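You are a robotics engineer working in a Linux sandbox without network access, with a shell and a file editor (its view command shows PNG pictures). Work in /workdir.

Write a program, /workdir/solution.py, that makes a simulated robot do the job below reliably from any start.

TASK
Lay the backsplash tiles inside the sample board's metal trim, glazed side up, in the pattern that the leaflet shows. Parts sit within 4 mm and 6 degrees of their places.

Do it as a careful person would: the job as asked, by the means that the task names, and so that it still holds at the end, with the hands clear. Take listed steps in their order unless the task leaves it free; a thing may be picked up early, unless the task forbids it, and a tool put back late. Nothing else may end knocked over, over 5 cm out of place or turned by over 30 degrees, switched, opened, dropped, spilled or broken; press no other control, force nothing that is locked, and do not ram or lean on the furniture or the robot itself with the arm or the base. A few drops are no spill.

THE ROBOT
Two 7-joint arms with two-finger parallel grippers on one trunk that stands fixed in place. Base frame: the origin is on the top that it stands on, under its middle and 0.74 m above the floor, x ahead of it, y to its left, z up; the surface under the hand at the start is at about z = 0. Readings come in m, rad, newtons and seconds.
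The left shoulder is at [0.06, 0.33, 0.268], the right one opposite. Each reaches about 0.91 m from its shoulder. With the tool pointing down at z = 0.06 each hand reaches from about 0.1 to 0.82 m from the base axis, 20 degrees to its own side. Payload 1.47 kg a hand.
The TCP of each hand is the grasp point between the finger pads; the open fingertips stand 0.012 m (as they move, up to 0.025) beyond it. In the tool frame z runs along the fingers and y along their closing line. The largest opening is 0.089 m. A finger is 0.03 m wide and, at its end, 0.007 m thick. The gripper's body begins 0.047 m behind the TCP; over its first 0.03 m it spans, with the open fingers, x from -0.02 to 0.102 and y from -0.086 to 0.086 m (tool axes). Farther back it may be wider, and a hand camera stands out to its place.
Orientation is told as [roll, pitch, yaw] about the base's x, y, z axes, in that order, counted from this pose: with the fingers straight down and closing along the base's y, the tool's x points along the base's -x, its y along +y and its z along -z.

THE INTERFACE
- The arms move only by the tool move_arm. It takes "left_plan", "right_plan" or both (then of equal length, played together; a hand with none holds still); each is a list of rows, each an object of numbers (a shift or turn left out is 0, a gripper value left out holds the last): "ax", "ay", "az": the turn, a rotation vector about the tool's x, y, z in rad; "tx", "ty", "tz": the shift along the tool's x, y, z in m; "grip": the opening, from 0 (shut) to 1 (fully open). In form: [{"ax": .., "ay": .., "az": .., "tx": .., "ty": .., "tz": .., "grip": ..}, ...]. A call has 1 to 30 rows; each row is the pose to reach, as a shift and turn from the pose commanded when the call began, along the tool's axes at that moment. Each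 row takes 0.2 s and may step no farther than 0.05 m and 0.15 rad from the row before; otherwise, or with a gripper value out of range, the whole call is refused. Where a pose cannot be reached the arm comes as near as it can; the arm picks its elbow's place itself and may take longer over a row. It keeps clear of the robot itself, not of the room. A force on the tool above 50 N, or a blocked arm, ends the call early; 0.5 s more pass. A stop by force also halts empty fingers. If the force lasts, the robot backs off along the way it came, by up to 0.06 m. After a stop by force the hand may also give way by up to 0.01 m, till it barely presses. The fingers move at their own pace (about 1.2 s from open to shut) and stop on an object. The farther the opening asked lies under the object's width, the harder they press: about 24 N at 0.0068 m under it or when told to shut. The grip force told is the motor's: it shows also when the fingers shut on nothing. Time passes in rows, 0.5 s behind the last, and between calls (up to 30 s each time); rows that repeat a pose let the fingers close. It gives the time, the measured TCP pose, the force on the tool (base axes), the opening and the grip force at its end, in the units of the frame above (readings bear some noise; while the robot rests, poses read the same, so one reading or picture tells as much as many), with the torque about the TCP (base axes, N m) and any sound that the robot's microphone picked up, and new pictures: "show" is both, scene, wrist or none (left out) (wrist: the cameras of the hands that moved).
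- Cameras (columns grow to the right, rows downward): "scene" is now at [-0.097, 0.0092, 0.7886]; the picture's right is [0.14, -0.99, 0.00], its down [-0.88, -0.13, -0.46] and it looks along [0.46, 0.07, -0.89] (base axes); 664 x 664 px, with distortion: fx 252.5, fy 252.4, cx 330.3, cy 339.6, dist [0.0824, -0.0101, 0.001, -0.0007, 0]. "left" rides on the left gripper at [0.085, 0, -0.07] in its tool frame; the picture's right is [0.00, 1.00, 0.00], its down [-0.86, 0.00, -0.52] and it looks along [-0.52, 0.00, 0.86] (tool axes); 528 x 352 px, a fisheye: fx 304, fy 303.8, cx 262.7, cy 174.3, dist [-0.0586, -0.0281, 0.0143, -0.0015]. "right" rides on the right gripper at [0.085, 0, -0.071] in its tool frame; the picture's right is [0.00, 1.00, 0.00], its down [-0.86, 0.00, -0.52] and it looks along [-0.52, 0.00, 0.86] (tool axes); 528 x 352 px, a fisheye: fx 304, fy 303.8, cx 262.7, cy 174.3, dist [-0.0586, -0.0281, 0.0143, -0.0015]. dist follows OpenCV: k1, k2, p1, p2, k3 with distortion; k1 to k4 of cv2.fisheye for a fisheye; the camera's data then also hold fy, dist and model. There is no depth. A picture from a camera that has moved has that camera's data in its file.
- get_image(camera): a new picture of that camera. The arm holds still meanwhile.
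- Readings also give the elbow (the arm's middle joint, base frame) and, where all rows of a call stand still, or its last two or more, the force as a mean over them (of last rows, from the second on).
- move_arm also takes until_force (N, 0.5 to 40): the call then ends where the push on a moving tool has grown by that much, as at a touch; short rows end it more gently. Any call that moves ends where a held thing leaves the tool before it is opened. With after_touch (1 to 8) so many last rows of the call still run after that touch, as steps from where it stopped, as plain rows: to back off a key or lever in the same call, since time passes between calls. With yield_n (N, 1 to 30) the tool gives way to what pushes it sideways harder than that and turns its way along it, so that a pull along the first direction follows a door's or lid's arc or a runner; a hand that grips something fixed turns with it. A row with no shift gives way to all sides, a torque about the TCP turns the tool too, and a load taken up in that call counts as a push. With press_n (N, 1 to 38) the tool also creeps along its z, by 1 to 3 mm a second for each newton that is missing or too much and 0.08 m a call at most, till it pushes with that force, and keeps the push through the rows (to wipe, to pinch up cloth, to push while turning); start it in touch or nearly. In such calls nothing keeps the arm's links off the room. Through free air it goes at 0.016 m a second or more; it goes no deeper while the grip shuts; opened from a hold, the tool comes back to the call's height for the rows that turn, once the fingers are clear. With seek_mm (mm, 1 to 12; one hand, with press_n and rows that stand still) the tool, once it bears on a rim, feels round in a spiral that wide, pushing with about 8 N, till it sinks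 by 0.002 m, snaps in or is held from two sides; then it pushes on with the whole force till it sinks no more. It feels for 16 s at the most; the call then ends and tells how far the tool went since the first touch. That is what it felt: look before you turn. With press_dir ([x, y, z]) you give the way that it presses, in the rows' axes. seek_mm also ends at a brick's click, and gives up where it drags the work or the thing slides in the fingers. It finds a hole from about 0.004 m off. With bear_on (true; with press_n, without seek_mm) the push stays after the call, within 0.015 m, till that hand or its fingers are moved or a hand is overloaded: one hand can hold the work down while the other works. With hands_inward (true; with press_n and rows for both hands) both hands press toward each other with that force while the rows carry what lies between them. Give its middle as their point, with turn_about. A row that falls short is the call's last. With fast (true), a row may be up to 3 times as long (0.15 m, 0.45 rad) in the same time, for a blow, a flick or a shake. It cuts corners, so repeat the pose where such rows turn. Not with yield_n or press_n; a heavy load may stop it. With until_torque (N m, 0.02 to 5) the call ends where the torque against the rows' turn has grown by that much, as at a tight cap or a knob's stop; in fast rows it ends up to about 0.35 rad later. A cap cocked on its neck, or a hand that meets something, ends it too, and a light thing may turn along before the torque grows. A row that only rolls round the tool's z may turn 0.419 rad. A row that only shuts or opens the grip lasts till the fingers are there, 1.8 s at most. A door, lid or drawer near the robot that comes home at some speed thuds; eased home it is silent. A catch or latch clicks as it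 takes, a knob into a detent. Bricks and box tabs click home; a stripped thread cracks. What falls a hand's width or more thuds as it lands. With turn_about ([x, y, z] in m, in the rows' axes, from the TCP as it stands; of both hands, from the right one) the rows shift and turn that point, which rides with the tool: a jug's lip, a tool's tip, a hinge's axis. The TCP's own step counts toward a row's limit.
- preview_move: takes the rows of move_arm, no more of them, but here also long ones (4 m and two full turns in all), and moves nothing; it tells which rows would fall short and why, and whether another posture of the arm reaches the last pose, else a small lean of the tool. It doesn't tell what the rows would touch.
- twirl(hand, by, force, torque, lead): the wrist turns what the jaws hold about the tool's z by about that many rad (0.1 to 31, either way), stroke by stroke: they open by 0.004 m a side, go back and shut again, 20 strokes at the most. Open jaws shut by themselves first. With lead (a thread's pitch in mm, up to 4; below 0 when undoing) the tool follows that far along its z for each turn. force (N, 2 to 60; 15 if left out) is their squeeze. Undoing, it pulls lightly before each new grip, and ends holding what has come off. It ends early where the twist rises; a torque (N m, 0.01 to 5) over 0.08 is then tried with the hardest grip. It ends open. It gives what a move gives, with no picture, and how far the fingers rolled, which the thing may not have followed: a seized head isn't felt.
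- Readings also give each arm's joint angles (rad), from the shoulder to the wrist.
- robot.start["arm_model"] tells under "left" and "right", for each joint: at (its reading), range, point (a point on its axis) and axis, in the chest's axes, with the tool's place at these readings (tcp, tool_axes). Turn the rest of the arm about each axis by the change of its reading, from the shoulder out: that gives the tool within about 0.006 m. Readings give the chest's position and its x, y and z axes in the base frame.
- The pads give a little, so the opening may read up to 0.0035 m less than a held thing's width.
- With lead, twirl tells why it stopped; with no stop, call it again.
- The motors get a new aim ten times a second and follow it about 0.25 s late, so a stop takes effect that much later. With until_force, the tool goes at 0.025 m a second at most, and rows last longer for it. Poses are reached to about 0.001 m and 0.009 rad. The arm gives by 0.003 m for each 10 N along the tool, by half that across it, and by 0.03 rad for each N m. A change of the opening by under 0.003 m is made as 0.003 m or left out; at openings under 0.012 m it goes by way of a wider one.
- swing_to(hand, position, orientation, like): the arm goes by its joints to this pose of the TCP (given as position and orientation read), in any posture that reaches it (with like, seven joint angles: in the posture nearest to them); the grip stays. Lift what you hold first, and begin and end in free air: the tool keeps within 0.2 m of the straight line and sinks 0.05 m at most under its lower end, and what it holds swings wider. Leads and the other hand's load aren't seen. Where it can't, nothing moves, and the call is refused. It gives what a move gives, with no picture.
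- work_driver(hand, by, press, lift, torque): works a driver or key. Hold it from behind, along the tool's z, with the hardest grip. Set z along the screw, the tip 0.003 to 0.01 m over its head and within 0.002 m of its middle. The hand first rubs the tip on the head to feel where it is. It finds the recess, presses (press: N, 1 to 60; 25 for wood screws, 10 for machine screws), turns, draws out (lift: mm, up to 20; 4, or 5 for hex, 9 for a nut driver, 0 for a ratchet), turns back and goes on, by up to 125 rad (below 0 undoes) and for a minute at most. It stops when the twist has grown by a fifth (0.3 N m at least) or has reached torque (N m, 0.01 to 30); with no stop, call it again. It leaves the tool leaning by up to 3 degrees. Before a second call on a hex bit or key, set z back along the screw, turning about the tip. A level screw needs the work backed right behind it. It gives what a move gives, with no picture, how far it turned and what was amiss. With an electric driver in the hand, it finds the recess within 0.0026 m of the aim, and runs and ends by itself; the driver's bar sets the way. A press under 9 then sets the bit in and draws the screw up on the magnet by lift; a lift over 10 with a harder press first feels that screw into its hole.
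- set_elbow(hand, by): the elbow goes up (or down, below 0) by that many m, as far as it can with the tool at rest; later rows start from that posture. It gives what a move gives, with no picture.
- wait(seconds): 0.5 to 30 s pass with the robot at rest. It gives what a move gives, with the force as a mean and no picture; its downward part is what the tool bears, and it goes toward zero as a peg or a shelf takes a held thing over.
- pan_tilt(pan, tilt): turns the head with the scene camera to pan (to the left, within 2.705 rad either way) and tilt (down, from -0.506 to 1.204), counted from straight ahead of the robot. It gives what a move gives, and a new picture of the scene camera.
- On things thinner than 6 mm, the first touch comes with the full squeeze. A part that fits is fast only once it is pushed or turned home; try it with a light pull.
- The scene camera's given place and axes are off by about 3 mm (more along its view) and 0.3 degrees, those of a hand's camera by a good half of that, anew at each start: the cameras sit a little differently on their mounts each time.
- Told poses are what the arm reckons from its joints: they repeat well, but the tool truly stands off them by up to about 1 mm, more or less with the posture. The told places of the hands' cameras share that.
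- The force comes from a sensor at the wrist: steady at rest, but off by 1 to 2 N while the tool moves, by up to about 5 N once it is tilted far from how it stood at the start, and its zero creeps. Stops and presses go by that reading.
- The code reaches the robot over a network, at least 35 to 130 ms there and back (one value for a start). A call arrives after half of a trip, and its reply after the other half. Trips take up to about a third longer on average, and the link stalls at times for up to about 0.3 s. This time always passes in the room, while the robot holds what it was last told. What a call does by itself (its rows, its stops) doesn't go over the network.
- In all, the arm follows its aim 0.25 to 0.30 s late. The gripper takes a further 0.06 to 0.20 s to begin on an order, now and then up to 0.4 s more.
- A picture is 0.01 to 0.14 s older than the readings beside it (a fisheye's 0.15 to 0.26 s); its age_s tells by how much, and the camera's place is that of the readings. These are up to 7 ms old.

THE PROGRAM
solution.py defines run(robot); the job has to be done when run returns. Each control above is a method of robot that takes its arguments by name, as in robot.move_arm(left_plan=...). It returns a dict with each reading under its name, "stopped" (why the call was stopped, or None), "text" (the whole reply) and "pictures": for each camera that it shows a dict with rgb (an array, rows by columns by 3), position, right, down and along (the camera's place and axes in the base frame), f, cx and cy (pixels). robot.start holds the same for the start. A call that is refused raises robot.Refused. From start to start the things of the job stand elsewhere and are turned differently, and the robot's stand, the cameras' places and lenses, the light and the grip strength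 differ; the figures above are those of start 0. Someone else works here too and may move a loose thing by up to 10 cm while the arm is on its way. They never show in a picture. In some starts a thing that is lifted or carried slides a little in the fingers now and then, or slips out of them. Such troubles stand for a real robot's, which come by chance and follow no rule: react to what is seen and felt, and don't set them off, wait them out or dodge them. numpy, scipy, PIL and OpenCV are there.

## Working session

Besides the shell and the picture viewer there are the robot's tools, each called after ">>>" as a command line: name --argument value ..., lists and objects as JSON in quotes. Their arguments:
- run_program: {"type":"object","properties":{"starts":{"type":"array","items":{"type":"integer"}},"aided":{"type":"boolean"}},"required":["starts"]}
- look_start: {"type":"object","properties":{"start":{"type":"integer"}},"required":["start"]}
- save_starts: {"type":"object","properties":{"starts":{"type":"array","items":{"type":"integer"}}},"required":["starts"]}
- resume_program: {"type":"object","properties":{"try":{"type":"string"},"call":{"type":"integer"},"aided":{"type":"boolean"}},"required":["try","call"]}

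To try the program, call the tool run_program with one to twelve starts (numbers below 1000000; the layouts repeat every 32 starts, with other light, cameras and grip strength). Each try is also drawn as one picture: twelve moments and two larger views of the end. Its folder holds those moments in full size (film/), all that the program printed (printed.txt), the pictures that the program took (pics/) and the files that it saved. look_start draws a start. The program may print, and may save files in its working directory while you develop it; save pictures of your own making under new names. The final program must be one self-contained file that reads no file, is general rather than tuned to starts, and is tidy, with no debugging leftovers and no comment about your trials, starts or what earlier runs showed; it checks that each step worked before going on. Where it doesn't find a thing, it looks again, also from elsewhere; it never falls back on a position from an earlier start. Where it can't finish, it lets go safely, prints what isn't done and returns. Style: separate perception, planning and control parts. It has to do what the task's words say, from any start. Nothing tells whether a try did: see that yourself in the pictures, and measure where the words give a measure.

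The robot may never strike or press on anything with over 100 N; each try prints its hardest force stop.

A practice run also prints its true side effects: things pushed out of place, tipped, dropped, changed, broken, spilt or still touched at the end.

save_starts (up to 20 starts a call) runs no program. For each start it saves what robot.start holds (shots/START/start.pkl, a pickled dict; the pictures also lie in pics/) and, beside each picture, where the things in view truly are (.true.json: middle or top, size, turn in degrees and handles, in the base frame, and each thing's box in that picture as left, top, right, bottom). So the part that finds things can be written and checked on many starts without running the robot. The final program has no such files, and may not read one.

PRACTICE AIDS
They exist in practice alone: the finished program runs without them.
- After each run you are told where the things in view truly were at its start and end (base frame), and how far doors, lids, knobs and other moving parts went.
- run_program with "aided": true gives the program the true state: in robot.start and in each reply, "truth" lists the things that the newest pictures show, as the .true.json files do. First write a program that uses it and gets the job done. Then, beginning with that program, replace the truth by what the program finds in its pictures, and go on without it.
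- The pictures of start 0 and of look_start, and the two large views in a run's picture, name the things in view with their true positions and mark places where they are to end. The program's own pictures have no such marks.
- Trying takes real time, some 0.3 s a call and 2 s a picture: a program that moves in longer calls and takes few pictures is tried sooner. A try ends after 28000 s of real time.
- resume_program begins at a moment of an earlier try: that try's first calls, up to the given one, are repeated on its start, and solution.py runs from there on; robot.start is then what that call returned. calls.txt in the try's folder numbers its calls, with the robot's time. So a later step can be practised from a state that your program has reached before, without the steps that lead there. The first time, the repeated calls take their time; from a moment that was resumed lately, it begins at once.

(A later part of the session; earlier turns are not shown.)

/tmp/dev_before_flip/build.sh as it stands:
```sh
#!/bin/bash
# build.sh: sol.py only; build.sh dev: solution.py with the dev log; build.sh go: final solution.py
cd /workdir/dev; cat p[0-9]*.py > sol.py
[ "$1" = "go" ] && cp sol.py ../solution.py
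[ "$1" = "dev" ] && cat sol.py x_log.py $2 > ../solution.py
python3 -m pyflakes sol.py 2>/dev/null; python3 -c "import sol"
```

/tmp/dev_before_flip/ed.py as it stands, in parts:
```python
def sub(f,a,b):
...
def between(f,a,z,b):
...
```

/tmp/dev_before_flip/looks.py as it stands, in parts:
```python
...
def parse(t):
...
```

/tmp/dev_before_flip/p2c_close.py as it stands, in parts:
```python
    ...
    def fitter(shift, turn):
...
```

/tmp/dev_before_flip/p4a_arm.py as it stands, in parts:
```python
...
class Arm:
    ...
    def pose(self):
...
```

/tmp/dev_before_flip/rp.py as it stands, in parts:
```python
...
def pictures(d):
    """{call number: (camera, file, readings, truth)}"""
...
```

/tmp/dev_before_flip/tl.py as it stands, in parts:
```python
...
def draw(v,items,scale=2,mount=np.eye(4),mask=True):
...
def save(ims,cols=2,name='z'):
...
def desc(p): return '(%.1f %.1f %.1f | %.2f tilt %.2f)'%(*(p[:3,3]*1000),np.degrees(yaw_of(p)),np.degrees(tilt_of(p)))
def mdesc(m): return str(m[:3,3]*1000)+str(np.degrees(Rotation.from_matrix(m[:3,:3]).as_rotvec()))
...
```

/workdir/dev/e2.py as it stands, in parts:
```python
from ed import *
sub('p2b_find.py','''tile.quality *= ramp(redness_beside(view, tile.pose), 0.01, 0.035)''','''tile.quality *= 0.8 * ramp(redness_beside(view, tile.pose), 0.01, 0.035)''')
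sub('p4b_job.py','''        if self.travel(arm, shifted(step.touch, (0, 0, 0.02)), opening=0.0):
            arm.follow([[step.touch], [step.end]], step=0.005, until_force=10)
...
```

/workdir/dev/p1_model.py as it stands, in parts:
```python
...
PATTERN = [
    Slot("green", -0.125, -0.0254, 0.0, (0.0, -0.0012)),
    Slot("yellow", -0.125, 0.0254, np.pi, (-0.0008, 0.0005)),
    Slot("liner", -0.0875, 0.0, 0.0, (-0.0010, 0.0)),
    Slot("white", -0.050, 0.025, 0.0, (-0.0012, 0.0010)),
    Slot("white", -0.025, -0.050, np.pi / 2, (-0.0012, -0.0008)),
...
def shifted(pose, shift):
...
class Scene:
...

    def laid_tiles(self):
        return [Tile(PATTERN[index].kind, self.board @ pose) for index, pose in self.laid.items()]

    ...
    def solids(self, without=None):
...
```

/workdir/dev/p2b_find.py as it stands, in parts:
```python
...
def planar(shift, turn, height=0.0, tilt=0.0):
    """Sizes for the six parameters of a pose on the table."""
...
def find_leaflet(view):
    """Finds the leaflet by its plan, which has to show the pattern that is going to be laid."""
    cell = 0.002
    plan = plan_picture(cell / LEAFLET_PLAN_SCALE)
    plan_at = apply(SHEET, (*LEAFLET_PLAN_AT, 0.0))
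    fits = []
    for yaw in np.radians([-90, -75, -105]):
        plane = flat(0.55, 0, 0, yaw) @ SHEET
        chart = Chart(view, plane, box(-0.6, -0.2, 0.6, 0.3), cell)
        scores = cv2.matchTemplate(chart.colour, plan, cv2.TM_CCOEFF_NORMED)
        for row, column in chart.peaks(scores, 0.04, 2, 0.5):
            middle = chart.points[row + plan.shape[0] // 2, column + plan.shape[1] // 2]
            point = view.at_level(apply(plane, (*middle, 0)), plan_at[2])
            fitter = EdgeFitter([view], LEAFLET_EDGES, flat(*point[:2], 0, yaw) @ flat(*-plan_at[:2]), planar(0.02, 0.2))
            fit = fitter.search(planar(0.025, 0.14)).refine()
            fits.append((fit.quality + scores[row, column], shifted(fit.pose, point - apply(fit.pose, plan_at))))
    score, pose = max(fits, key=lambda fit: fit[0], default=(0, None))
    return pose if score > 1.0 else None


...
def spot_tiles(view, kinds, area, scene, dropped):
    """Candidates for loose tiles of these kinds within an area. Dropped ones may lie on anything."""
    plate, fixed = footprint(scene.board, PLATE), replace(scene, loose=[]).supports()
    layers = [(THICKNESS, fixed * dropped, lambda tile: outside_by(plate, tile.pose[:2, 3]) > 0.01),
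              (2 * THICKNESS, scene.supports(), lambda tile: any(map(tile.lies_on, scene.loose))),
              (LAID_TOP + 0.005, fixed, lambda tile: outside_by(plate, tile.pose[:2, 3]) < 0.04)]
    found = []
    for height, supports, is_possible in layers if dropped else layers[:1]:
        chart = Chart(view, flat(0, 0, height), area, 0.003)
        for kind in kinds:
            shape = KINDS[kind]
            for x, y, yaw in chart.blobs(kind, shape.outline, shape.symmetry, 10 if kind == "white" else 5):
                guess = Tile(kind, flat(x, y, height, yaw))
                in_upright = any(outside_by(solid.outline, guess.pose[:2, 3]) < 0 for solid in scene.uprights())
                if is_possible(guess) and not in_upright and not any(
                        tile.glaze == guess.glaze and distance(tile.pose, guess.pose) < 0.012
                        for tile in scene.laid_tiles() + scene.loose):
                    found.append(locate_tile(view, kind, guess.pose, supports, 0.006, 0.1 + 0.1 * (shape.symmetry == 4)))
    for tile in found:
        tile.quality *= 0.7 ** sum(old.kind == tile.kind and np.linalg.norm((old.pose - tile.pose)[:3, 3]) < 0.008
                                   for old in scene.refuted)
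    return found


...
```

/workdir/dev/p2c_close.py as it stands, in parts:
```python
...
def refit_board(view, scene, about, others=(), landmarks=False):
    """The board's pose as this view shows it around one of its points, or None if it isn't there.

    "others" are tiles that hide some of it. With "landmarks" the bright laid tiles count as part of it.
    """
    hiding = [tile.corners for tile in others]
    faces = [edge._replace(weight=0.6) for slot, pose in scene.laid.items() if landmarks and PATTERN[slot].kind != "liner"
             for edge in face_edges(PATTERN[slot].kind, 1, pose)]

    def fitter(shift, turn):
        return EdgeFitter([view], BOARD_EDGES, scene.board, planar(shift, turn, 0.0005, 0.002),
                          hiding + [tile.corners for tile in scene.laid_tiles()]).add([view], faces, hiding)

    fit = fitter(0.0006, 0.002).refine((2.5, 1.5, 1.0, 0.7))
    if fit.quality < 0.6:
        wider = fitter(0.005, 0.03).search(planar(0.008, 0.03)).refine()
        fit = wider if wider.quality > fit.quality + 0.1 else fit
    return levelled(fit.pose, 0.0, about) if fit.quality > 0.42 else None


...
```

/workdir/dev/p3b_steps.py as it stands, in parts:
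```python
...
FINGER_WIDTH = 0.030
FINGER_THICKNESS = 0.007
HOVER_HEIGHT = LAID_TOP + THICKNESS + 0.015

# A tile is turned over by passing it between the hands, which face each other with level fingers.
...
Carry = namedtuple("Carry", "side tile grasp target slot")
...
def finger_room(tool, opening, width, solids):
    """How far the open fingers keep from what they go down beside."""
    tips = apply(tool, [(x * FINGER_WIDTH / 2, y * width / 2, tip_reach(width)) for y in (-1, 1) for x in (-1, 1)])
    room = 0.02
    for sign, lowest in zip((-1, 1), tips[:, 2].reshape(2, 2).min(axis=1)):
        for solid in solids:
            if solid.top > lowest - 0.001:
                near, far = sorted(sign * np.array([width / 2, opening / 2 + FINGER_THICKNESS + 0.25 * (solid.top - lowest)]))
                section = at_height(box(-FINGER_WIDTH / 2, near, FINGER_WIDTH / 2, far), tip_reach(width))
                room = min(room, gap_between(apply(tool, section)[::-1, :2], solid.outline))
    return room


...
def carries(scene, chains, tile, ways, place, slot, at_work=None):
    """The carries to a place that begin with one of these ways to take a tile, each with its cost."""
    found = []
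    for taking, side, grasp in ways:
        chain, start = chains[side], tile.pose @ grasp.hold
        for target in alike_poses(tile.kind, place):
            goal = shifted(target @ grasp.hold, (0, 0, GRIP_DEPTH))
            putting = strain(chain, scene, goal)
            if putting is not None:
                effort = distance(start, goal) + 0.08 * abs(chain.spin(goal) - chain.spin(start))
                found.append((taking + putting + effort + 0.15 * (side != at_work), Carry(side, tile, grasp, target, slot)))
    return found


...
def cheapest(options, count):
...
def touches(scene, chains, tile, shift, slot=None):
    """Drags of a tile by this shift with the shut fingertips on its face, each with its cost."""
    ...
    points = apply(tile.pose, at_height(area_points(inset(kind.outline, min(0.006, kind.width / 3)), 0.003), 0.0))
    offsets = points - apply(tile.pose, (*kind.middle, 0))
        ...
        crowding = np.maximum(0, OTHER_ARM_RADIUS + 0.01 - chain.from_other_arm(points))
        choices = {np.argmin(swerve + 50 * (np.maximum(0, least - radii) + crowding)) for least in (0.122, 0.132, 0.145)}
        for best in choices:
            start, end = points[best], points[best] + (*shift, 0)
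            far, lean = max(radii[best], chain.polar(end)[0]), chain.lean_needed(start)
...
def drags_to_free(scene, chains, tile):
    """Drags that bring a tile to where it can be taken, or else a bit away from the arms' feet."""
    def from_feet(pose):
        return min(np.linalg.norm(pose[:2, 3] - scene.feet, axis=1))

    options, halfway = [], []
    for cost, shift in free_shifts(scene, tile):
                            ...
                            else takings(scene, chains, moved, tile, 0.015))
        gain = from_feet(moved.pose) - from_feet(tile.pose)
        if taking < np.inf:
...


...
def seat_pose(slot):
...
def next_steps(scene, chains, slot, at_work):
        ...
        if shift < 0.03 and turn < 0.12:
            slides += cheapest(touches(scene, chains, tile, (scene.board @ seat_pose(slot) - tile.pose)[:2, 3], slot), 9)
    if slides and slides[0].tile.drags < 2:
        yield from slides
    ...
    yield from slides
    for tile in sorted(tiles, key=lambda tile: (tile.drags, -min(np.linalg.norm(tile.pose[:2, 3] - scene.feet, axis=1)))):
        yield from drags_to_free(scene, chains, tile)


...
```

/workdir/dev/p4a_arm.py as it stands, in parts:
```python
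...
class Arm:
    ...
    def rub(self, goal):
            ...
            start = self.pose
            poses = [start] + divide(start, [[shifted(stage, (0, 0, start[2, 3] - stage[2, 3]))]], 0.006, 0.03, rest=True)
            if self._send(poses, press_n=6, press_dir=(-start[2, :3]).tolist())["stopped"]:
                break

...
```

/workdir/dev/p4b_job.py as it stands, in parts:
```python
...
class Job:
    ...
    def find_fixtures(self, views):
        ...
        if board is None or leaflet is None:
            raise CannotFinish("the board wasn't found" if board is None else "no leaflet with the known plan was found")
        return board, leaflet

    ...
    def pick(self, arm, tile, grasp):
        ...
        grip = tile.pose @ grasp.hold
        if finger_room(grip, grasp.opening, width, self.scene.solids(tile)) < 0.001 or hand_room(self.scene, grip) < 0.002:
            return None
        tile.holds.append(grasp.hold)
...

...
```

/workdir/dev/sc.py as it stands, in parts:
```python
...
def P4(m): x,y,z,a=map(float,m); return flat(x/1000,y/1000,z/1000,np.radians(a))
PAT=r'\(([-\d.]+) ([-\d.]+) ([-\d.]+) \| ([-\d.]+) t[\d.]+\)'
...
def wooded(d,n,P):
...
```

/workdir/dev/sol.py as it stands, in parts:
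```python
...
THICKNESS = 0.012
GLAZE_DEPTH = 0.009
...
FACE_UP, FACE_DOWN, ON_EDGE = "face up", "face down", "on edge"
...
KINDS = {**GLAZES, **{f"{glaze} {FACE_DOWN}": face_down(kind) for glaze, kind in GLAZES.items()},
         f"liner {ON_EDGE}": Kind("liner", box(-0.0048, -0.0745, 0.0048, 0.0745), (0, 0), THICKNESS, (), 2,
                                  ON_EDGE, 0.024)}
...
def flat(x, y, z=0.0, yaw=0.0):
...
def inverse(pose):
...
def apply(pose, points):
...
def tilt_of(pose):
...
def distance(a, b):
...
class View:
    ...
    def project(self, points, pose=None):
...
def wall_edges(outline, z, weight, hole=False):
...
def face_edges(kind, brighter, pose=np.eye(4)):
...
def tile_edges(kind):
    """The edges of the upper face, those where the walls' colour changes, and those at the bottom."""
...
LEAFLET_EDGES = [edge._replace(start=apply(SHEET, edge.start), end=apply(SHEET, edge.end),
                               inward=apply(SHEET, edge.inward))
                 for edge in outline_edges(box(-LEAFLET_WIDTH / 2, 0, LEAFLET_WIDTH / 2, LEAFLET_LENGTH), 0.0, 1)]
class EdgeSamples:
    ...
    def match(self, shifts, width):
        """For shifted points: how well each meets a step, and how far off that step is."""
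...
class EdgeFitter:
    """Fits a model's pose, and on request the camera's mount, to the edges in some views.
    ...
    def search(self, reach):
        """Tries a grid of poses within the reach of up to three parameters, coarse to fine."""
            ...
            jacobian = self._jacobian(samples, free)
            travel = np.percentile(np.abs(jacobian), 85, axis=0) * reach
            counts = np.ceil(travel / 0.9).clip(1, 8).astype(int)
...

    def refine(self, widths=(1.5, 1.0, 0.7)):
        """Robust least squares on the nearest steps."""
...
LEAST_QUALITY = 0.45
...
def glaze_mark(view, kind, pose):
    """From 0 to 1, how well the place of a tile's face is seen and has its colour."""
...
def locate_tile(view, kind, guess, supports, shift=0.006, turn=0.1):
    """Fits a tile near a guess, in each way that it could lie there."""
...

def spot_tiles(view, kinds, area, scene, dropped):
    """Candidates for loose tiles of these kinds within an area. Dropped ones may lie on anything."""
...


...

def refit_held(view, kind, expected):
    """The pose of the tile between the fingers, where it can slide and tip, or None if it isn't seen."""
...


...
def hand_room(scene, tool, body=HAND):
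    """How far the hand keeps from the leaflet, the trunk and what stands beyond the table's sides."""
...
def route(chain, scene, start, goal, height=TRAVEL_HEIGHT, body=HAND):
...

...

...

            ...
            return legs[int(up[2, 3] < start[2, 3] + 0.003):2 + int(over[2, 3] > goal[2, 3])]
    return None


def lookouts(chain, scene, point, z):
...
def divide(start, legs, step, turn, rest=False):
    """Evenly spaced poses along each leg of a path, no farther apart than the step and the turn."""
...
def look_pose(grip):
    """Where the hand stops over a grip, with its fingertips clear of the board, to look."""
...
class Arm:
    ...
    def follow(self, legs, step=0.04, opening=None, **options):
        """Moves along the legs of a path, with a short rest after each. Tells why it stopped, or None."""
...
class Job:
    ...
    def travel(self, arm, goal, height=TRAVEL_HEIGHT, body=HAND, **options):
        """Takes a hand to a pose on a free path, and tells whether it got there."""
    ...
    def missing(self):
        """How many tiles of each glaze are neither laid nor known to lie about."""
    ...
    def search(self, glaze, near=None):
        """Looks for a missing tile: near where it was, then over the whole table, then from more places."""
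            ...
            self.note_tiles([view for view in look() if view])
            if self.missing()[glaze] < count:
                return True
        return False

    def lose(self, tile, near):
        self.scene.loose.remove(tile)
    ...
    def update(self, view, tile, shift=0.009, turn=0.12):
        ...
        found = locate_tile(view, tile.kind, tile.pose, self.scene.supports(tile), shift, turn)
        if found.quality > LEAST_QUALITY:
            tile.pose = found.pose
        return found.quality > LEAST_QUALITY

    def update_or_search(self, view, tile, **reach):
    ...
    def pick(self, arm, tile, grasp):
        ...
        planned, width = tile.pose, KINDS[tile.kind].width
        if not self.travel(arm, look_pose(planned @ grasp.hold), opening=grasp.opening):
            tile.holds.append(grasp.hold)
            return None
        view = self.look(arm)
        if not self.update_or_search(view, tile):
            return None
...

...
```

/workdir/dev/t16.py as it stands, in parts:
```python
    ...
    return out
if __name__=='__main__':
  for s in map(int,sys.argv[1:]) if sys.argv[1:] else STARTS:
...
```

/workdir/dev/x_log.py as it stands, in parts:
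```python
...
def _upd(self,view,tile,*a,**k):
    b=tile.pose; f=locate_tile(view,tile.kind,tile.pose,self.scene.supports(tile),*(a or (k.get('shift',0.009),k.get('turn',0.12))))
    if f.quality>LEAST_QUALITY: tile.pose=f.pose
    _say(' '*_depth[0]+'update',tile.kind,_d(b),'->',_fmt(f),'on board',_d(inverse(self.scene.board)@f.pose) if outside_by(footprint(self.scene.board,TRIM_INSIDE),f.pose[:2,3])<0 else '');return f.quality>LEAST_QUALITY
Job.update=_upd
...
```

View /workdir/pics/z.png

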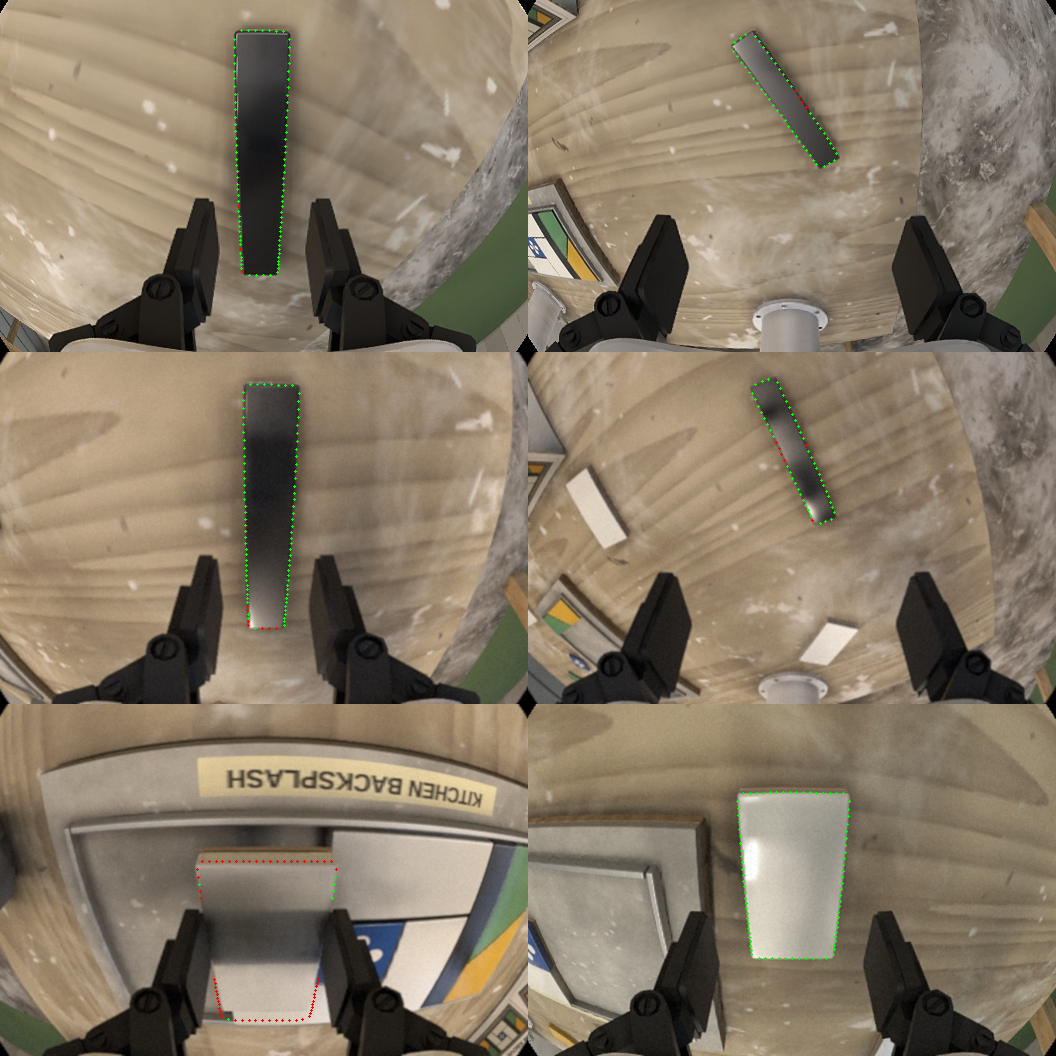

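```bash
cd /workdir/dev; cat > t23.py <<'E'
from sc import *
import sol
J=sol.judge_tile
def jt(v,k,fit):
    t=J(v,k,fit);t.info=(fit.support.reshape(-1,4)[:2].round(2).tolist(),round(glaze_mark(v,k,fit.pose),2));return t
sol.judge_tile=jt
rng=np.random.default_rng(0)
d='../keep/r19/38';P=pictures(d);v=wooded(d,251,P)
for i in range(6):
    t=locate_tile(v,'liner',P4((419.3,-386.8,12,114.68))@flat(*rng.normal(0,.0003,2)),[],0.009,0.12);print(desc(t.pose),round(t.quality,2),t.info)
d='../keep/r19/40';P=pictures(d);v=wooded(d,265,P);pose=P4((246.5,-27.6,59.3,-178.81))
e=tile_edges('white')
firm = EdgeFitter([v], e, pose, (0.001, 0.003, 0.0004, 0, 0, 0.006)).search((0.0016, 0.004)).refine()
centred = pose @ flat((inverse(pose) @ firm.pose)[0, 3], 0)
slid=EdgeFitter([v], e, centred, (0.0007, 0.01, 0.003, 0.08, 0, 0.006)).search((0, 0.014, 0.005, 0.2)).refine()
for f in firm,slid: print(mdesc(inverse(pose)@f.pose),f.quality,f.support.round(2))
save([draw(v,[(e,f.pose)],1,mask=False)[60:,100:430] for f in (firm,slid)]+[v.rgb.astype(np.uint8)[60:,100:430]],3)
E
python3 t23.py; cd ..; python3 - <<'E'
import glob,re,numpy as np
q=[]
for f in glob.glob('keep/r1[589]/*/trace.txt'):
    L=open(f).read().splitlines()
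    for i,l in enumerate(L):
        m=re.search(r'update (\w+) .*q([\d.]+) on board',l)
        if m and 0.2<float(m[2])<0.55: print(f[5:-10],l.strip()[:110])
E
```

```text
(420.9 -385.6 12.0 | 113.91 tilt 0.00) 0.88 ([[0.98, 0.83, 0.95, 0.94], [0.49, nan, nan, nan]], 1.0)
(420.9 -385.6 12.0 | 113.91 tilt 0.00) 0.88 ([[0.98, 0.83, 0.95, 0.94], [0.49, nan, nan, nan]], 1.0)
(420.9 -385.6 12.0 | 113.91 tilt 0.00) 0.88 ([[0.98, 0.83, 0.95, 0.94], [0.49, nan, nan, nan]], 1.0)
(420.9 -385.6 12.0 | 113.91 tilt 0.00) 0.88 ([[0.98, 0.83, 0.95, 0.94], [0.49, nan, nan, nan]], 1.0)
(420.3 -385.8 12.0 | 113.91 tilt 0.00) 0.83 ([[0.79, 0.83, 0.77, 0.94], [0.97, nan, nan, nan]], 1.0)
(420.9 -385.6 12.0 | 113.91 tilt 0.00) 0.88 ([[0.98, 0.83, 0.95, 0.94], [0.49, nan, nan, nan]], 1.0)
[-0.63  1.27 -0.37][0.   0.   0.31] 0.3471522460120262 [0.57 0.47 0.06 0.15 0.8   nan  nan  nan 0.65  nan  nan  nan]
[-0.88  1.72  0.02][ 2.2  -0.    0.49] 0.43157561690676344 [0.38 0.44 0.82 0.19 0.68  nan  nan  nan 0.74  nan  nan  nan]
r19/33 update liner (415.7 -474.9 12.0 | 94.37 t0.0) -> liner(415.0 -475.7 12.0 | 94.46 t0.0)q0.53 on board
r19/40 update liner (425.3 -548.3 12.0 | 83.14 t0.0) -> liner(424.6 -549.9 12.0 | 82.27 t0.0)q0.44 on board
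r19/38 update liner (419.3 -386.8 12.0 | 114.68 t0.0) -> liner(418.9 -386.4 12.0 | 113.90 t0.0)q0.42 on board
```

View /workdir/pics/z.png

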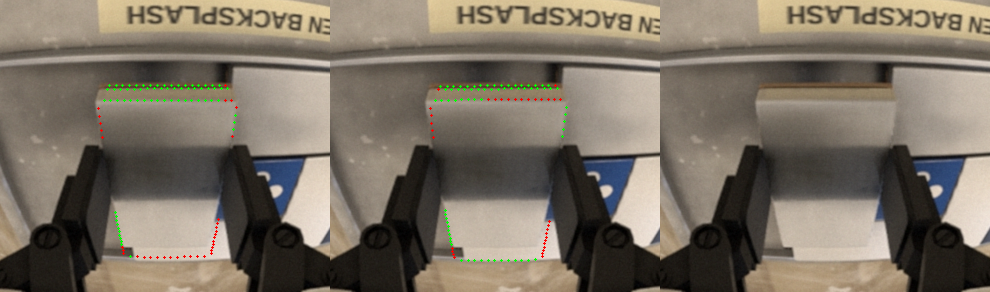

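```bash
cd /workdir/dev; cat > t24.py <<'E'
"""close looks at loose liners + held liners, guess jittered: stability by search percentile"""
from sc import *
import sol,sys
src=open('sol.py').read()
def variant(p):
    g={'__name__':'sol'};exec(src.replace('axis=0) * reach','axis=0) * reach').replace('np.abs(jacobian), 85',f'np.abs(jacobian), {p}'),g);return g
V={p:variant(p) for p in (85,97)}
R={p:[] for p in V};H={p:[] for p in V}
for d in sorted(glob.glob('../keep/r1[89]/*')):
    P=pictures(d);n=None;L=open(d+'/trace.txt').read().splitlines()
    for i,l in enumerate(L):
        m=re.match(r'\s*#(\d+) picture',l)
        if m: n=int(m[1])
        m=re.match(r'\s*update liner '+PAT+' -> liner'+PAT,l)
        if m and 'picture' in L[i-1] and m[7]=='12.0':
            v=wooded(d,n,P);c=P4(m.groups()[4:])
            for p,g in V.items():
                T=[g['locate_tile'](v,'liner',c@flat(dx,dy,0,a),[],0.009,0.12) for dx,dy,a in((.001,-.006,.02),(-.002,-.0025,0),(0,.0025,-.02),(.002,.006,0))]
                if max(t.quality for t in T)>.4: R[p].append((min(t.quality for t in T),np.ptp([(inverse(c)@t.pose)[1,3] for t in T])*1000))
        m=re.match(r'\s*refit_held . liner '+PAT+' -> '+PAT,l)
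        if m:
            v=wooded(d,n,P);c=P4(m.groups()[:4])
            for p,g in V.items():
                T=[g['refit_held'](v,'liner',c@flat(0,dy)) for dy in(-.002,0,.002)]
                H[p].append(np.ptp([(inverse(c)@t)[1,3] for t in T])*1000 if all(t is not None for t in T) else 99)
for p in V:
    r=np.array(R[p]);print(p,len(r),'lowest q',np.sort(r[:,0])[:8],'largest spread',np.sort(r[:,1])[-8:]);print('  held',len(H[p]),np.sort(H[p])[-16:])
E
time python3 t24.py
```

```text
85 43 lowest q [0.21 0.28 0.36 0.38 0.46 0.57 0.58 0.59] largest spread [ 1.03  1.08  1.11  1.46  1.76  2.37 10.96 13.01]
  held 83 [1.06 1.1  1.11 1.13 1.16 1.17 1.24 1.31 1.31 1.74 1.78 2.27 2.42 3.61 3.84 8.03]
97 43 lowest q [0.36 0.46 0.57 0.58 0.61 0.62 0.62 0.64] largest spread [0.55 0.63 0.67 0.7  0.71 1.08 1.46 1.76]
  held 83 [1.06 1.1  1.13 1.16 1.17 1.24 1.31 1.31 1.53 1.74 1.78 2.27 2.42 3.61 3.84 8.03]
real	0m47.471s
user	1m20.763s
sys	0m0.555s
```

```bash
cd /workdir/dev; sed -i 's/np.abs(jacobian), 85/np.abs(jacobian), 97/' p2a_core.py; ./build.sh; cat > t25.py <<'E'
from sc import *
import sol,sys
out=[]
for d in sorted(glob.glob('../keep/r1[89]/*'))+['../keep/r15/5','../keep/r15/4']:
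    P=pictures(d);n=None;L=open(d+'/trace.txt').read().splitlines()
    for i,l in enumerate(L):
        m=re.match(r'\s*#(\d+) picture',l)
        if m: n=int(m[1])
        m=re.match(r'\s*refit_held . liner '+PAT+' -> '+PAT,l)
        if m:
            v=wooded(d,n,P);c=P4(m.groups()[:4])
            T=[refit_held(v,'liner',c@flat(0,dy)) for dy in(-.002,0,.002)]
            ys=[(inverse(c)@t)[1,3]*1000 if t is not None else 99 for t in T]
            if np.ptp(ys)>2.0 or (d,n) in(('../keep/r15/5',234),('../keep/r15/5',253)):
                print(d[8:],n,np.round(ys,1),[round(np.degrees(tilt_of(t)),1) for t in T if t is not None])
                im=draw(v,[(tile_edges('liner')[:8:2],T[1])],2,mask=False);ends=v.project(apply(c,[(0,-.0745,0),(0,.0745,0)]))*2
                out.append(np.vstack([cv2.getRectSubPix(im,(190,110),tuple(map(float,e))) for e in sorted(ends,key=lambda e:e[1])]))
save(out,7)
E
python3 t25.py
```

```text
r18/23 231 [-1.4  2.2  2.2] [np.float64(0.0), np.float64(0.0), np.float64(0.0)]
r18/23 239 [-5.  -3.   3.1] [np.float64(0.0), np.float64(0.0), np.float64(0.0)]
r19/36 255 [-0.6 -0.6  1.8] [np.float64(0.0), np.float64(0.0), np.float64(0.0)]
r19/39 240 [-5.  -1.2 -1.2] [np.float64(0.0), np.float64(0.0), np.float64(0.0)]
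r19/42 82 [-1.1 -1.1  1.2] [np.float64(0.0), np.float64(0.0), np.float64(0.0)]
r15/5 234 [0.6 0.6 0.6] [np.float64(0.0), np.float64(0.0), np.float64(0.0)]
r15/5 253 [0.1 0.1 0.1] [np.float64(0.0), np.float64(0.0), np.float64(0.0)]
r15/4 336 [-5.6  2.4  2.4] [np.float64(0.0), np.float64(0.0), np.float64(0.0)]
```

View /workdir/pics/z.png

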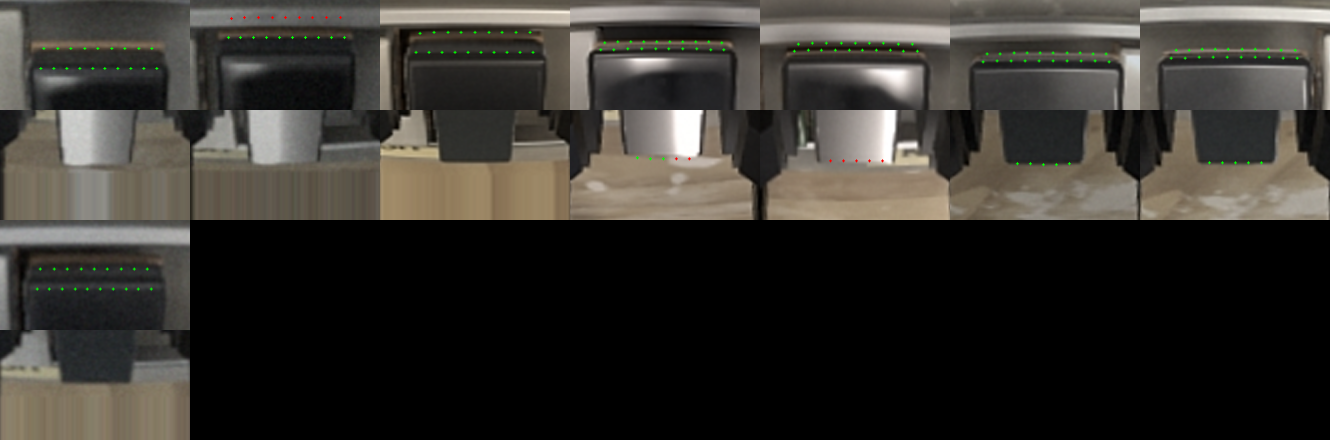

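```bash
cd /workdir/dev; cp sol.py sol_old.py; cat > e3.py <<'E'
from ed import *
between('p2a_core.py','def tile_edges(kind):','BOARD_EDGES = (','''def tile_edges(kind):
    """The edges of the upper face, those where the walls' colour changes, and those at the bottom."""
    shape = KINDS[kind]
    depth = {FACE_UP: GLAZE_DEPTH, FACE_DOWN: THICKNESS - GLAZE_DEPTH, ON_EDGE: shape.height}[shape.lie]
    brighter = 0 if shape.lie == FACE_DOWN else {"white": 1, "liner": -1}.get(shape.glaze, 0)
    face, change = face_edges(kind, brighter), wall_edges(shape.outline, -depth, 0.5)
    if kind == "liner":
        # Its face and walls are equally dark: of a wall in sight, only the glaze's lower end shows well.
        face = [edge._replace(facing=edge.inward + (0, 0, 0.1)) for edge in face]
        change = [edge._replace(brighter=-1, weight=1.0) for edge in change]
    return face + change + wall_edges(shape.outline, -shape.height, 0.3)


''')
E
python3 e3.py; ./build.sh; cat > t26.py <<'E'
from sc import *
import sol,sol_old
V={'old':sol_old,'new':sol};R={p:[] for p in V};H={p:[] for p in V};C={p:[] for p in V}
for d in sorted(glob.glob('../keep/r1[589]/*')):
    if not glob.glob(d+'/pics/*.png'): continue
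    P=pictures(d);n=None;L=open(d+'/trace.txt').read().splitlines();dy={}
    for i,l in enumerate(L):
        m=re.match(r'\s*#(\d+) picture',l)
        if m: n=int(m[1])
        m=re.match(r'\s*update liner '+PAT+' -> liner'+PAT,l)
        if m and 'picture' in L[i-1] and m[7]=='12.0':
            v=wooded(d,n,P);c=P4(m.groups()[4:])
            for p,g in V.items():
                T=[g.locate_tile(v,'liner',c@flat(dx,dy_,0,a),[],0.009,0.12) for dx,dy_,a in((.001,-.005,.02),(0,0,0),(0,.004,-.02))]
                if max(t.quality for t in T)>.4: R[p].append((min(t.quality for t in T),np.ptp([(inverse(c)@t.pose)[1,3] for t in T])*1000));dy[p]=(inverse(c)@T[1].pose)[1,3]
        m=re.match(r'\s*refit_held . liner '+PAT+' -> '+PAT,l)
        if m:
            v=wooded(d,n,P);c=P4(m.groups()[:4])
            for p,g in V.items():
                T=[g.refit_held(v,'liner',c@flat(0,y)) for y in(-.002,0,.002)]
                H[p].append(np.ptp([(inverse(c)@t)[1,3] for t in T])*1000 if all(t is not None for t in T) else 99)
                if p in dy and T[1] is not None: C[p].append(((inverse(c)@T[1])[1,3]-dy.pop(p))*1000)
for p in V:
    r=np.array(R[p]);print(p,len(r),'lowest q',np.sort(r[:,0])[:8],'largest spread',np.sort(r[:,1])[-8:]);print('  held',len(H[p]),np.sort(H[p])[-16:]);print('  held-pick',np.median(np.abs(C[p])),np.sort(np.abs(C[p]))[-16:])
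E
time python3 t26.py
```

```text
old 68 lowest q [0.42 0.45 0.46 0.61 0.62 0.62 0.62 0.64] largest spread [0.81 0.92 1.12 1.17 1.19 1.24 1.25 1.34]
  held 138 [1.32 1.33 1.4  1.53 1.74 1.78 1.87 2.16 2.27 2.42 3.61 3.84 5.11 5.27 8.03 8.03]
  held-pick 0.6816398107695465 [1.03 1.08 1.11 1.17 1.31 1.39 1.57 1.59 1.62 1.62 1.64 1.65 1.77 2.13 2.32 6.79]
new 67 lowest q [0.43 0.43 0.5  0.61 0.62 0.62 0.62 0.62] largest spread [0.05 0.25 0.56 0.65 0.7  1.18 1.25 1.54]
  held 138 [2.49 3.04 3.39 3.49 3.59 3.71 3.78 3.8  3.9  3.96 4.21 4.44 4.96 5.12 5.15 5.84]
  held-pick 0.7531356524102806 [1.39 1.45 1.58 1.65 1.77 1.79 1.89 2.02 2.13 2.42 2.54 2.78 2.86 3.82 4.21 4.63]
real	1m10.178s
user	2m15.202s
sys	0m0.264s
```

```bash
cd /workdir/dev; python3 - <<'E'
s=open('sol.py').read()
a='        face = [edge._replace(facing=edge.inward + (0, 0, 0.1)) for edge in face]\n'
open('sol_a.py','w').write(s.replace(a,''))
open('sol_b.py','w').write(s.replace(a,'').replace('edge._replace(brighter=-1, weight=1.0) for edge in change','edge._replace(brighter=-1) for edge in change'))
E
sed -i "s/^import sol,sol_old/import sol_a,sol_b/; s/^V={'old':sol_old,'new':sol}/V={'a':sol_a,'b':sol_b}/" t26.py; python3 t26.py
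```

```text
a 67 lowest q [0.43 0.43 0.61 0.61 0.62 0.62 0.62 0.66] largest spread [0.03 0.04 0.05 0.07 0.25 0.56 0.7  1.25]
  held 138 [1.21 1.34 1.35 1.36 1.45 1.59 1.61 1.61 2.14 2.32 2.38 2.63 2.69 2.84 3.81 6.83]
  held-pick 0.5690946106605456 [1.04 1.04 1.21 1.27 1.34 1.5  1.55 1.59 1.65 1.67 1.72 1.88 1.98 2.13 2.31 2.36]
b 68 lowest q [0.36 0.42 0.46 0.61 0.61 0.62 0.62 0.64] largest spread [0.78 0.81 0.93 0.93 1.19 1.25 1.33 1.44]
  held 138 [1.41 1.46 1.5  1.53 1.64 1.68 1.69 1.85 2.27 2.29 2.39 2.89 3.6  3.85 6.08 8.04]
  held-pick 0.6813950702140859 [1.23 1.3  1.36 1.57 1.63 1.63 1.65 1.68 1.68 1.73 1.96 2.13 2.32 2.37 3.39 5.62]
```

```bash
cd /workdir/dev; rm sol_a.py sol_b.py sol_old.py; cat > e4.py <<'E'
from ed import *
sub('p2a_core.py','''    face, change = face_edges(kind, brighter), wall_edges(shape.outline, -depth, 0.5)
    if kind == "liner":
        # Its face and walls are equally dark: of a wall in sight, only the glaze's lower end shows well.
        face = [edge._replace(facing=edge.inward + (0, 0, 0.1)) for edge in face]
        change = [edge._replace(brighter=-1, weight=1.0) for edge in change]
    return face + change + wall_edges(shape.outline, -shape.height, 0.3)
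''','''    change = wall_edges(shape.outline, -depth, 0.5)
    if kind == "liner":
        # Its face and walls are equally dark: of a wall in sight, the glaze's lower end shows best.
        change = [edge._replace(brighter=-1, weight=1.0) for edge in change]
    return face_edges(kind, brighter) + change + wall_edges(shape.outline, -shape.height, 0.3)
''')
sub('p4b_job.py','''            if self.missing()[glaze] < count:
                return True
        return False
''','''            if self.missing()[glaze] < count:
                return True
        self.scene.refuted.clear()
        return False
''')
sub('p4b_job.py','''        if found.quality > LEAST_QUALITY:
            tile.pose = found.pose
        return found.quality > LEAST_QUALITY
''','''        if not confirms(found, tile):
            return False
        tile.pose = found.pose
        return True
''')
sub('p2b_find.py','''def spot_tiles(''','''def confirms(found, tile):
    """Whether a fit shows the tile. One that lies unmoved on the bare table may have an edge lost in glare."""
    unmoved = found.top < THICKNESS + 0.001 and distance(found.pose, tile.pose) < 0.004
    return found.quality > LEAST_QUALITY * (0.75 if unmoved else 1.0)


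def spot_tiles(''')
sub('p4b_job.py','''        if not self.travel(arm, look_pose(planned @ grasp.hold), opening=grasp.opening):
            tile.holds.append(grasp.hold)
            return None
''','''        tile.holds.append(grasp.hold)
        if not self.travel(arm, look_pose(planned @ grasp.hold), opening=grasp.opening):
            return None
''')
sub('p4b_job.py','''            return None
        tile.holds.append(grasp.hold)
        if arm.follow(''','''            return None
        if arm.follow(''')
sub('x_log.py','''    if f.quality>LEAST_QUALITY: tile.pose=f.pose
''','''    ok=confirms(f,tile)
    if ok: tile.pose=f.pose
''')
sub('x_log.py','return f.quality>LEAST_QUALITY','return ok')
E
python3 e4.py; ./build.sh; awk 'length>120{print FILENAME":"FNR": "length}' p[0-9]*.py; python3 - <<'E'
import re,ast
s=open('sol.py').read();t=ast.parse(s)
names=[n.name for n in ast.walk(t) if isinstance(n,(ast.FunctionDef,ast.ClassDef))]+[x.id for n in t.body if isinstance(n,ast.Assign) for x in n.targets if isinstance(x,ast.Name)]
print([n for n in set(names) if len(re.findall(r'\b'+n+r'\b',s))<2])
E
sed -n 1,12p t8.py; sed -n 1,30p t16.py
```

```text
p2b_find.py:130: 121
p2b_find.py:238: 121
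p2c_close.py:35: 122
p3b_steps.py:35: 126
p3b_steps.py:88: 124
p3b_steps.py:151: 121
p3b_steps.py:315: 121
p3b_steps.py:323: 122
p4a_arm.py:110: 122
p4b_job.py:101: 121
p4b_job.py:248: 123
['run']
from gd import *
import time,sys
SIG=[.01,.01,.0003,.0005,.0005,.05]+[.002]*3+[.004]*3
for s in STARTS:
    G=gather(s);B=true_board(s)@flat(0,.001);V=survey_views(s)
    fs=EdgeFitter(V[:1],BOARD_EDGES,B,[0]*6+[.003]*3+[.004]*3).search([0]*6+[.012,.012]).refine()
    V[0].pose=V[0].told@fs.mount
    l=find_leaflet(V[0])
    L=[t for t in truth(s) if 'leaf' in t['name']][0];L=flat(*L['centre'][:2],0,np.radians(L['yaw']))@flat(0,-0.095)
    T=true_tiles(s);best=np.zeros((len(T),len(V)));err=np.zeros((len(T),len(V)));false=[];t0=time.time()
    for j,v in enumerate(V):
        v.cover(v.hidden,leaflet_corners(l))
from mp import *
import time,sys
def plan_all(sc,C):
    at=None;out=[]
    for i,sl in enumerate(PATTERN):
        for k in range(5):
            st=next((x for x in next_steps(sc,C,i,at) if whole_path(C[x.side],sc,C[x.side].rest,x)),None)
            if st is None: out.append('NONE');break
            at=st.side
            if isinstance(st,Drag): out.append(f'drag{at[0]}{st.tile.pose[:2,3].round(2)}+{st.shift.round(2)}t{tilt_of(st.touch):.2f}');st.tile.pose=shifted(st.tile.pose,(*st.shift,0));st.tile.drags+=1
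            elif st.slot is None: out.append('hand'+at[0]+str(st.target[:2,3].round(2)));st.tile.pose=st.target
            else: out.append(at[0]+('%.1f'%st.grasp.cost if st.grasp.cost>0.05 else ''));sc.loose.remove(st.tile);sc.laid[i]=seat_pose(i);break
        else: out.append('STUCK')
    return out
if __name__=='__main__':
  for s in map(int,sys.argv[1:]) if sys.argv[1:] else STARTS:
    sc=scene_of(s);t=time.time();print(s,' '.join(plan_all(sc,chains(s))),round(time.time()-t,1),flush=True)
```

```bash
cd /workdir/dev; cat > e5.py <<'E'
from ed import *
sub('p2b_find.py','''            fitter = EdgeFitter([view], LEAFLET_EDGES, flat(*point[:2], 0, yaw) @ flat(*-plan_at[:2]), planar(0.02, 0.2))
            fit = fitter.search(planar(0.025, 0.14)).refine()
''','''            guess = flat(*point[:2], 0, yaw) @ flat(*-plan_at[:2])
            fit = EdgeFitter([view], LEAFLET_EDGES, guess, planar(0.02, 0.2)).search(planar(0.025, 0.14)).refine()
''')
sub('p2b_find.py','''                    found.append(locate_tile(view, kind, guess.pose, supports, 0.006, 0.1 + 0.1 * (shape.symmetry == 4)))
''','''                    found.append(locate_tile(view, kind, guess.pose, supports, turn=0.2 if kind == "flower" else 0.1))
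''')
sub('p2c_close.py','''    faces = [edge._replace(weight=0.6) for slot, pose in scene.laid.items() if landmarks and PATTERN[slot].kind != "liner"
             for edge in face_edges(PATTERN[slot].kind, 1, pose)]
''','''    faces = [edge._replace(weight=0.6) for slot, pose in scene.laid.items()
             if landmarks and PATTERN[slot].kind != "liner" for edge in face_edges(PATTERN[slot].kind, 1, pose)]
''')
sub('p3b_steps.py','''                near, far = sorted(sign * np.array([width / 2, opening / 2 + FINGER_THICKNESS + 0.25 * (solid.top - lowest)]))
''','''                thickness = FINGER_THICKNESS + FINGER_TAPER * (solid.top - lowest)
                near, far = sorted(sign * np.array([width / 2, opening / 2 + thickness]))
''')
sub('p3b_steps.py','''FINGER_THICKNESS = 0.007
''','''FINGER_THICKNESS = 0.007
FINGER_TAPER = 0.25
''')
sub('p3b_steps.py','''                found.append((taking + putting + effort + 0.15 * (side != at_work), Carry(side, tile, grasp, target, slot)))
''','''                cost = taking + putting + effort + 0.15 * (side != at_work)
                found.append((cost, Carry(side, tile, grasp, target, slot)))
''')
sub('p3b_steps.py','''        choices = {np.argmin(swerve + 50 * (np.maximum(0, least - radii) + crowding)) for least in (0.122, 0.132, 0.145)}
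        for best in choices:
''','''        marks = [swerve + 50 * (np.maximum(0, least - radii) + crowding) for least in (0.122, 0.132, 0.145)]
        for best in set(np.argmin(marks, axis=1)):
''')
sub('p3b_steps.py','''            slides += cheapest(touches(scene, chains, tile, (scene.board @ seat_pose(slot) - tile.pose)[:2, 3], slot), 9)
''','''            to_seat = (scene.board @ seat_pose(slot) - tile.pose)[:2, 3]
            slides += cheapest(touches(scene, chains, tile, to_seat, slot), 9)
''')
sub('p3b_steps.py','''    for tile in sorted(tiles, key=lambda tile: (tile.drags, -min(np.linalg.norm(tile.pose[:2, 3] - scene.feet, axis=1)))):
''','''    for tile in sorted(tiles, key=lambda tile: (tile.drags, -scene.from_feet(tile))):
''')
sub('p3b_steps.py','''    def from_feet(pose):
        return min(np.linalg.norm(pose[:2, 3] - scene.feet, axis=1))

''','')
sub('p3b_steps.py','from_feet(moved.pose) - from_feet(tile.pose)','scene.from_feet(moved) - scene.from_feet(tile)')
sub('p1_model.py','''    def laid_tiles(self):''','''    def from_feet(self, tile):
        """How far a tile lies from the nearer arm's foot."""
        return min(np.linalg.norm(tile.pose[:2, 3] - self.feet, axis=1))

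    def laid_tiles(self):''')
sub('p4a_arm.py','''            poses = [start] + divide(start, [[shifted(stage, (0, 0, start[2, 3] - stage[2, 3]))]], 0.006, 0.03, rest=True)
''','''            end = shifted(stage, (0, 0, start[2, 3] - stage[2, 3]))
            poses = [start, *divide(start, [[end]], 0.006, 0.03, rest=True)]
''')
sub('p4b_job.py','''"no leaflet with the known plan was found")''','''"no leaflet with this plan was found")''')
sub('p4b_job.py','''        if finger_room(grip, grasp.opening, width, self.scene.solids(tile)) < 0.001 or hand_room(self.scene, grip) < 0.002:
''','''        room = finger_room(grip, grasp.opening, width, self.scene.solids(tile))
        if room < 0.001 or hand_room(self.scene, grip) < 0.002:
''')
sub('p2b_find.py','turn=0.2 if kind == "flower" else 0.1','turn=0.2 if is_square else 0.1')
sub('p2b_find.py','''            shape = KINDS[kind]
            for x, y''','''            shape = KINDS[kind]
            is_square = shape.symmetry == 4
            for x, y''')
E
python3 e5.py; ./build.sh dev; awk 'length>120{print FILENAME":"FNR": "length}' p[0-9]*.py; timeout 500 python3 t16.py 1 6 9 11 14 2>&1 | tail
```

```text
6 r l l l r l r r0.4 r dragr[ 0.63 -0.24]+[-0.03 -0.04]t0.00 r dragl[0.15 0.48]+[0.02 0.05]t0.27 handl[0.12 0.09] r0.2 9.8
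Traceback (most recent call last):
  File "/workdir/dev/t16.py", line 17, in <module>
    sc=scene_of(s);t=time.time();print(s,' '.join(plan_all(sc,chains(s))),round(time.time()-t,1),flush=True)
  File "/workdir/dev/mp.py", line 6, in scene_of
    G=gather(s);V=survey_views(s);C=chains(s)
  File "/workdir/dev/gd.py", line 4, in gather
    log=json.load(open(f'/workdir/keep/g/{s}/log.json'))
                  ~~~~^^^^^^^^^^^^^^^^^^^^^^^^^^^^^^^^^
FileNotFoundError: [Errno 2] No such file or directory: '/workdir/keep/g/9/log.json'
```

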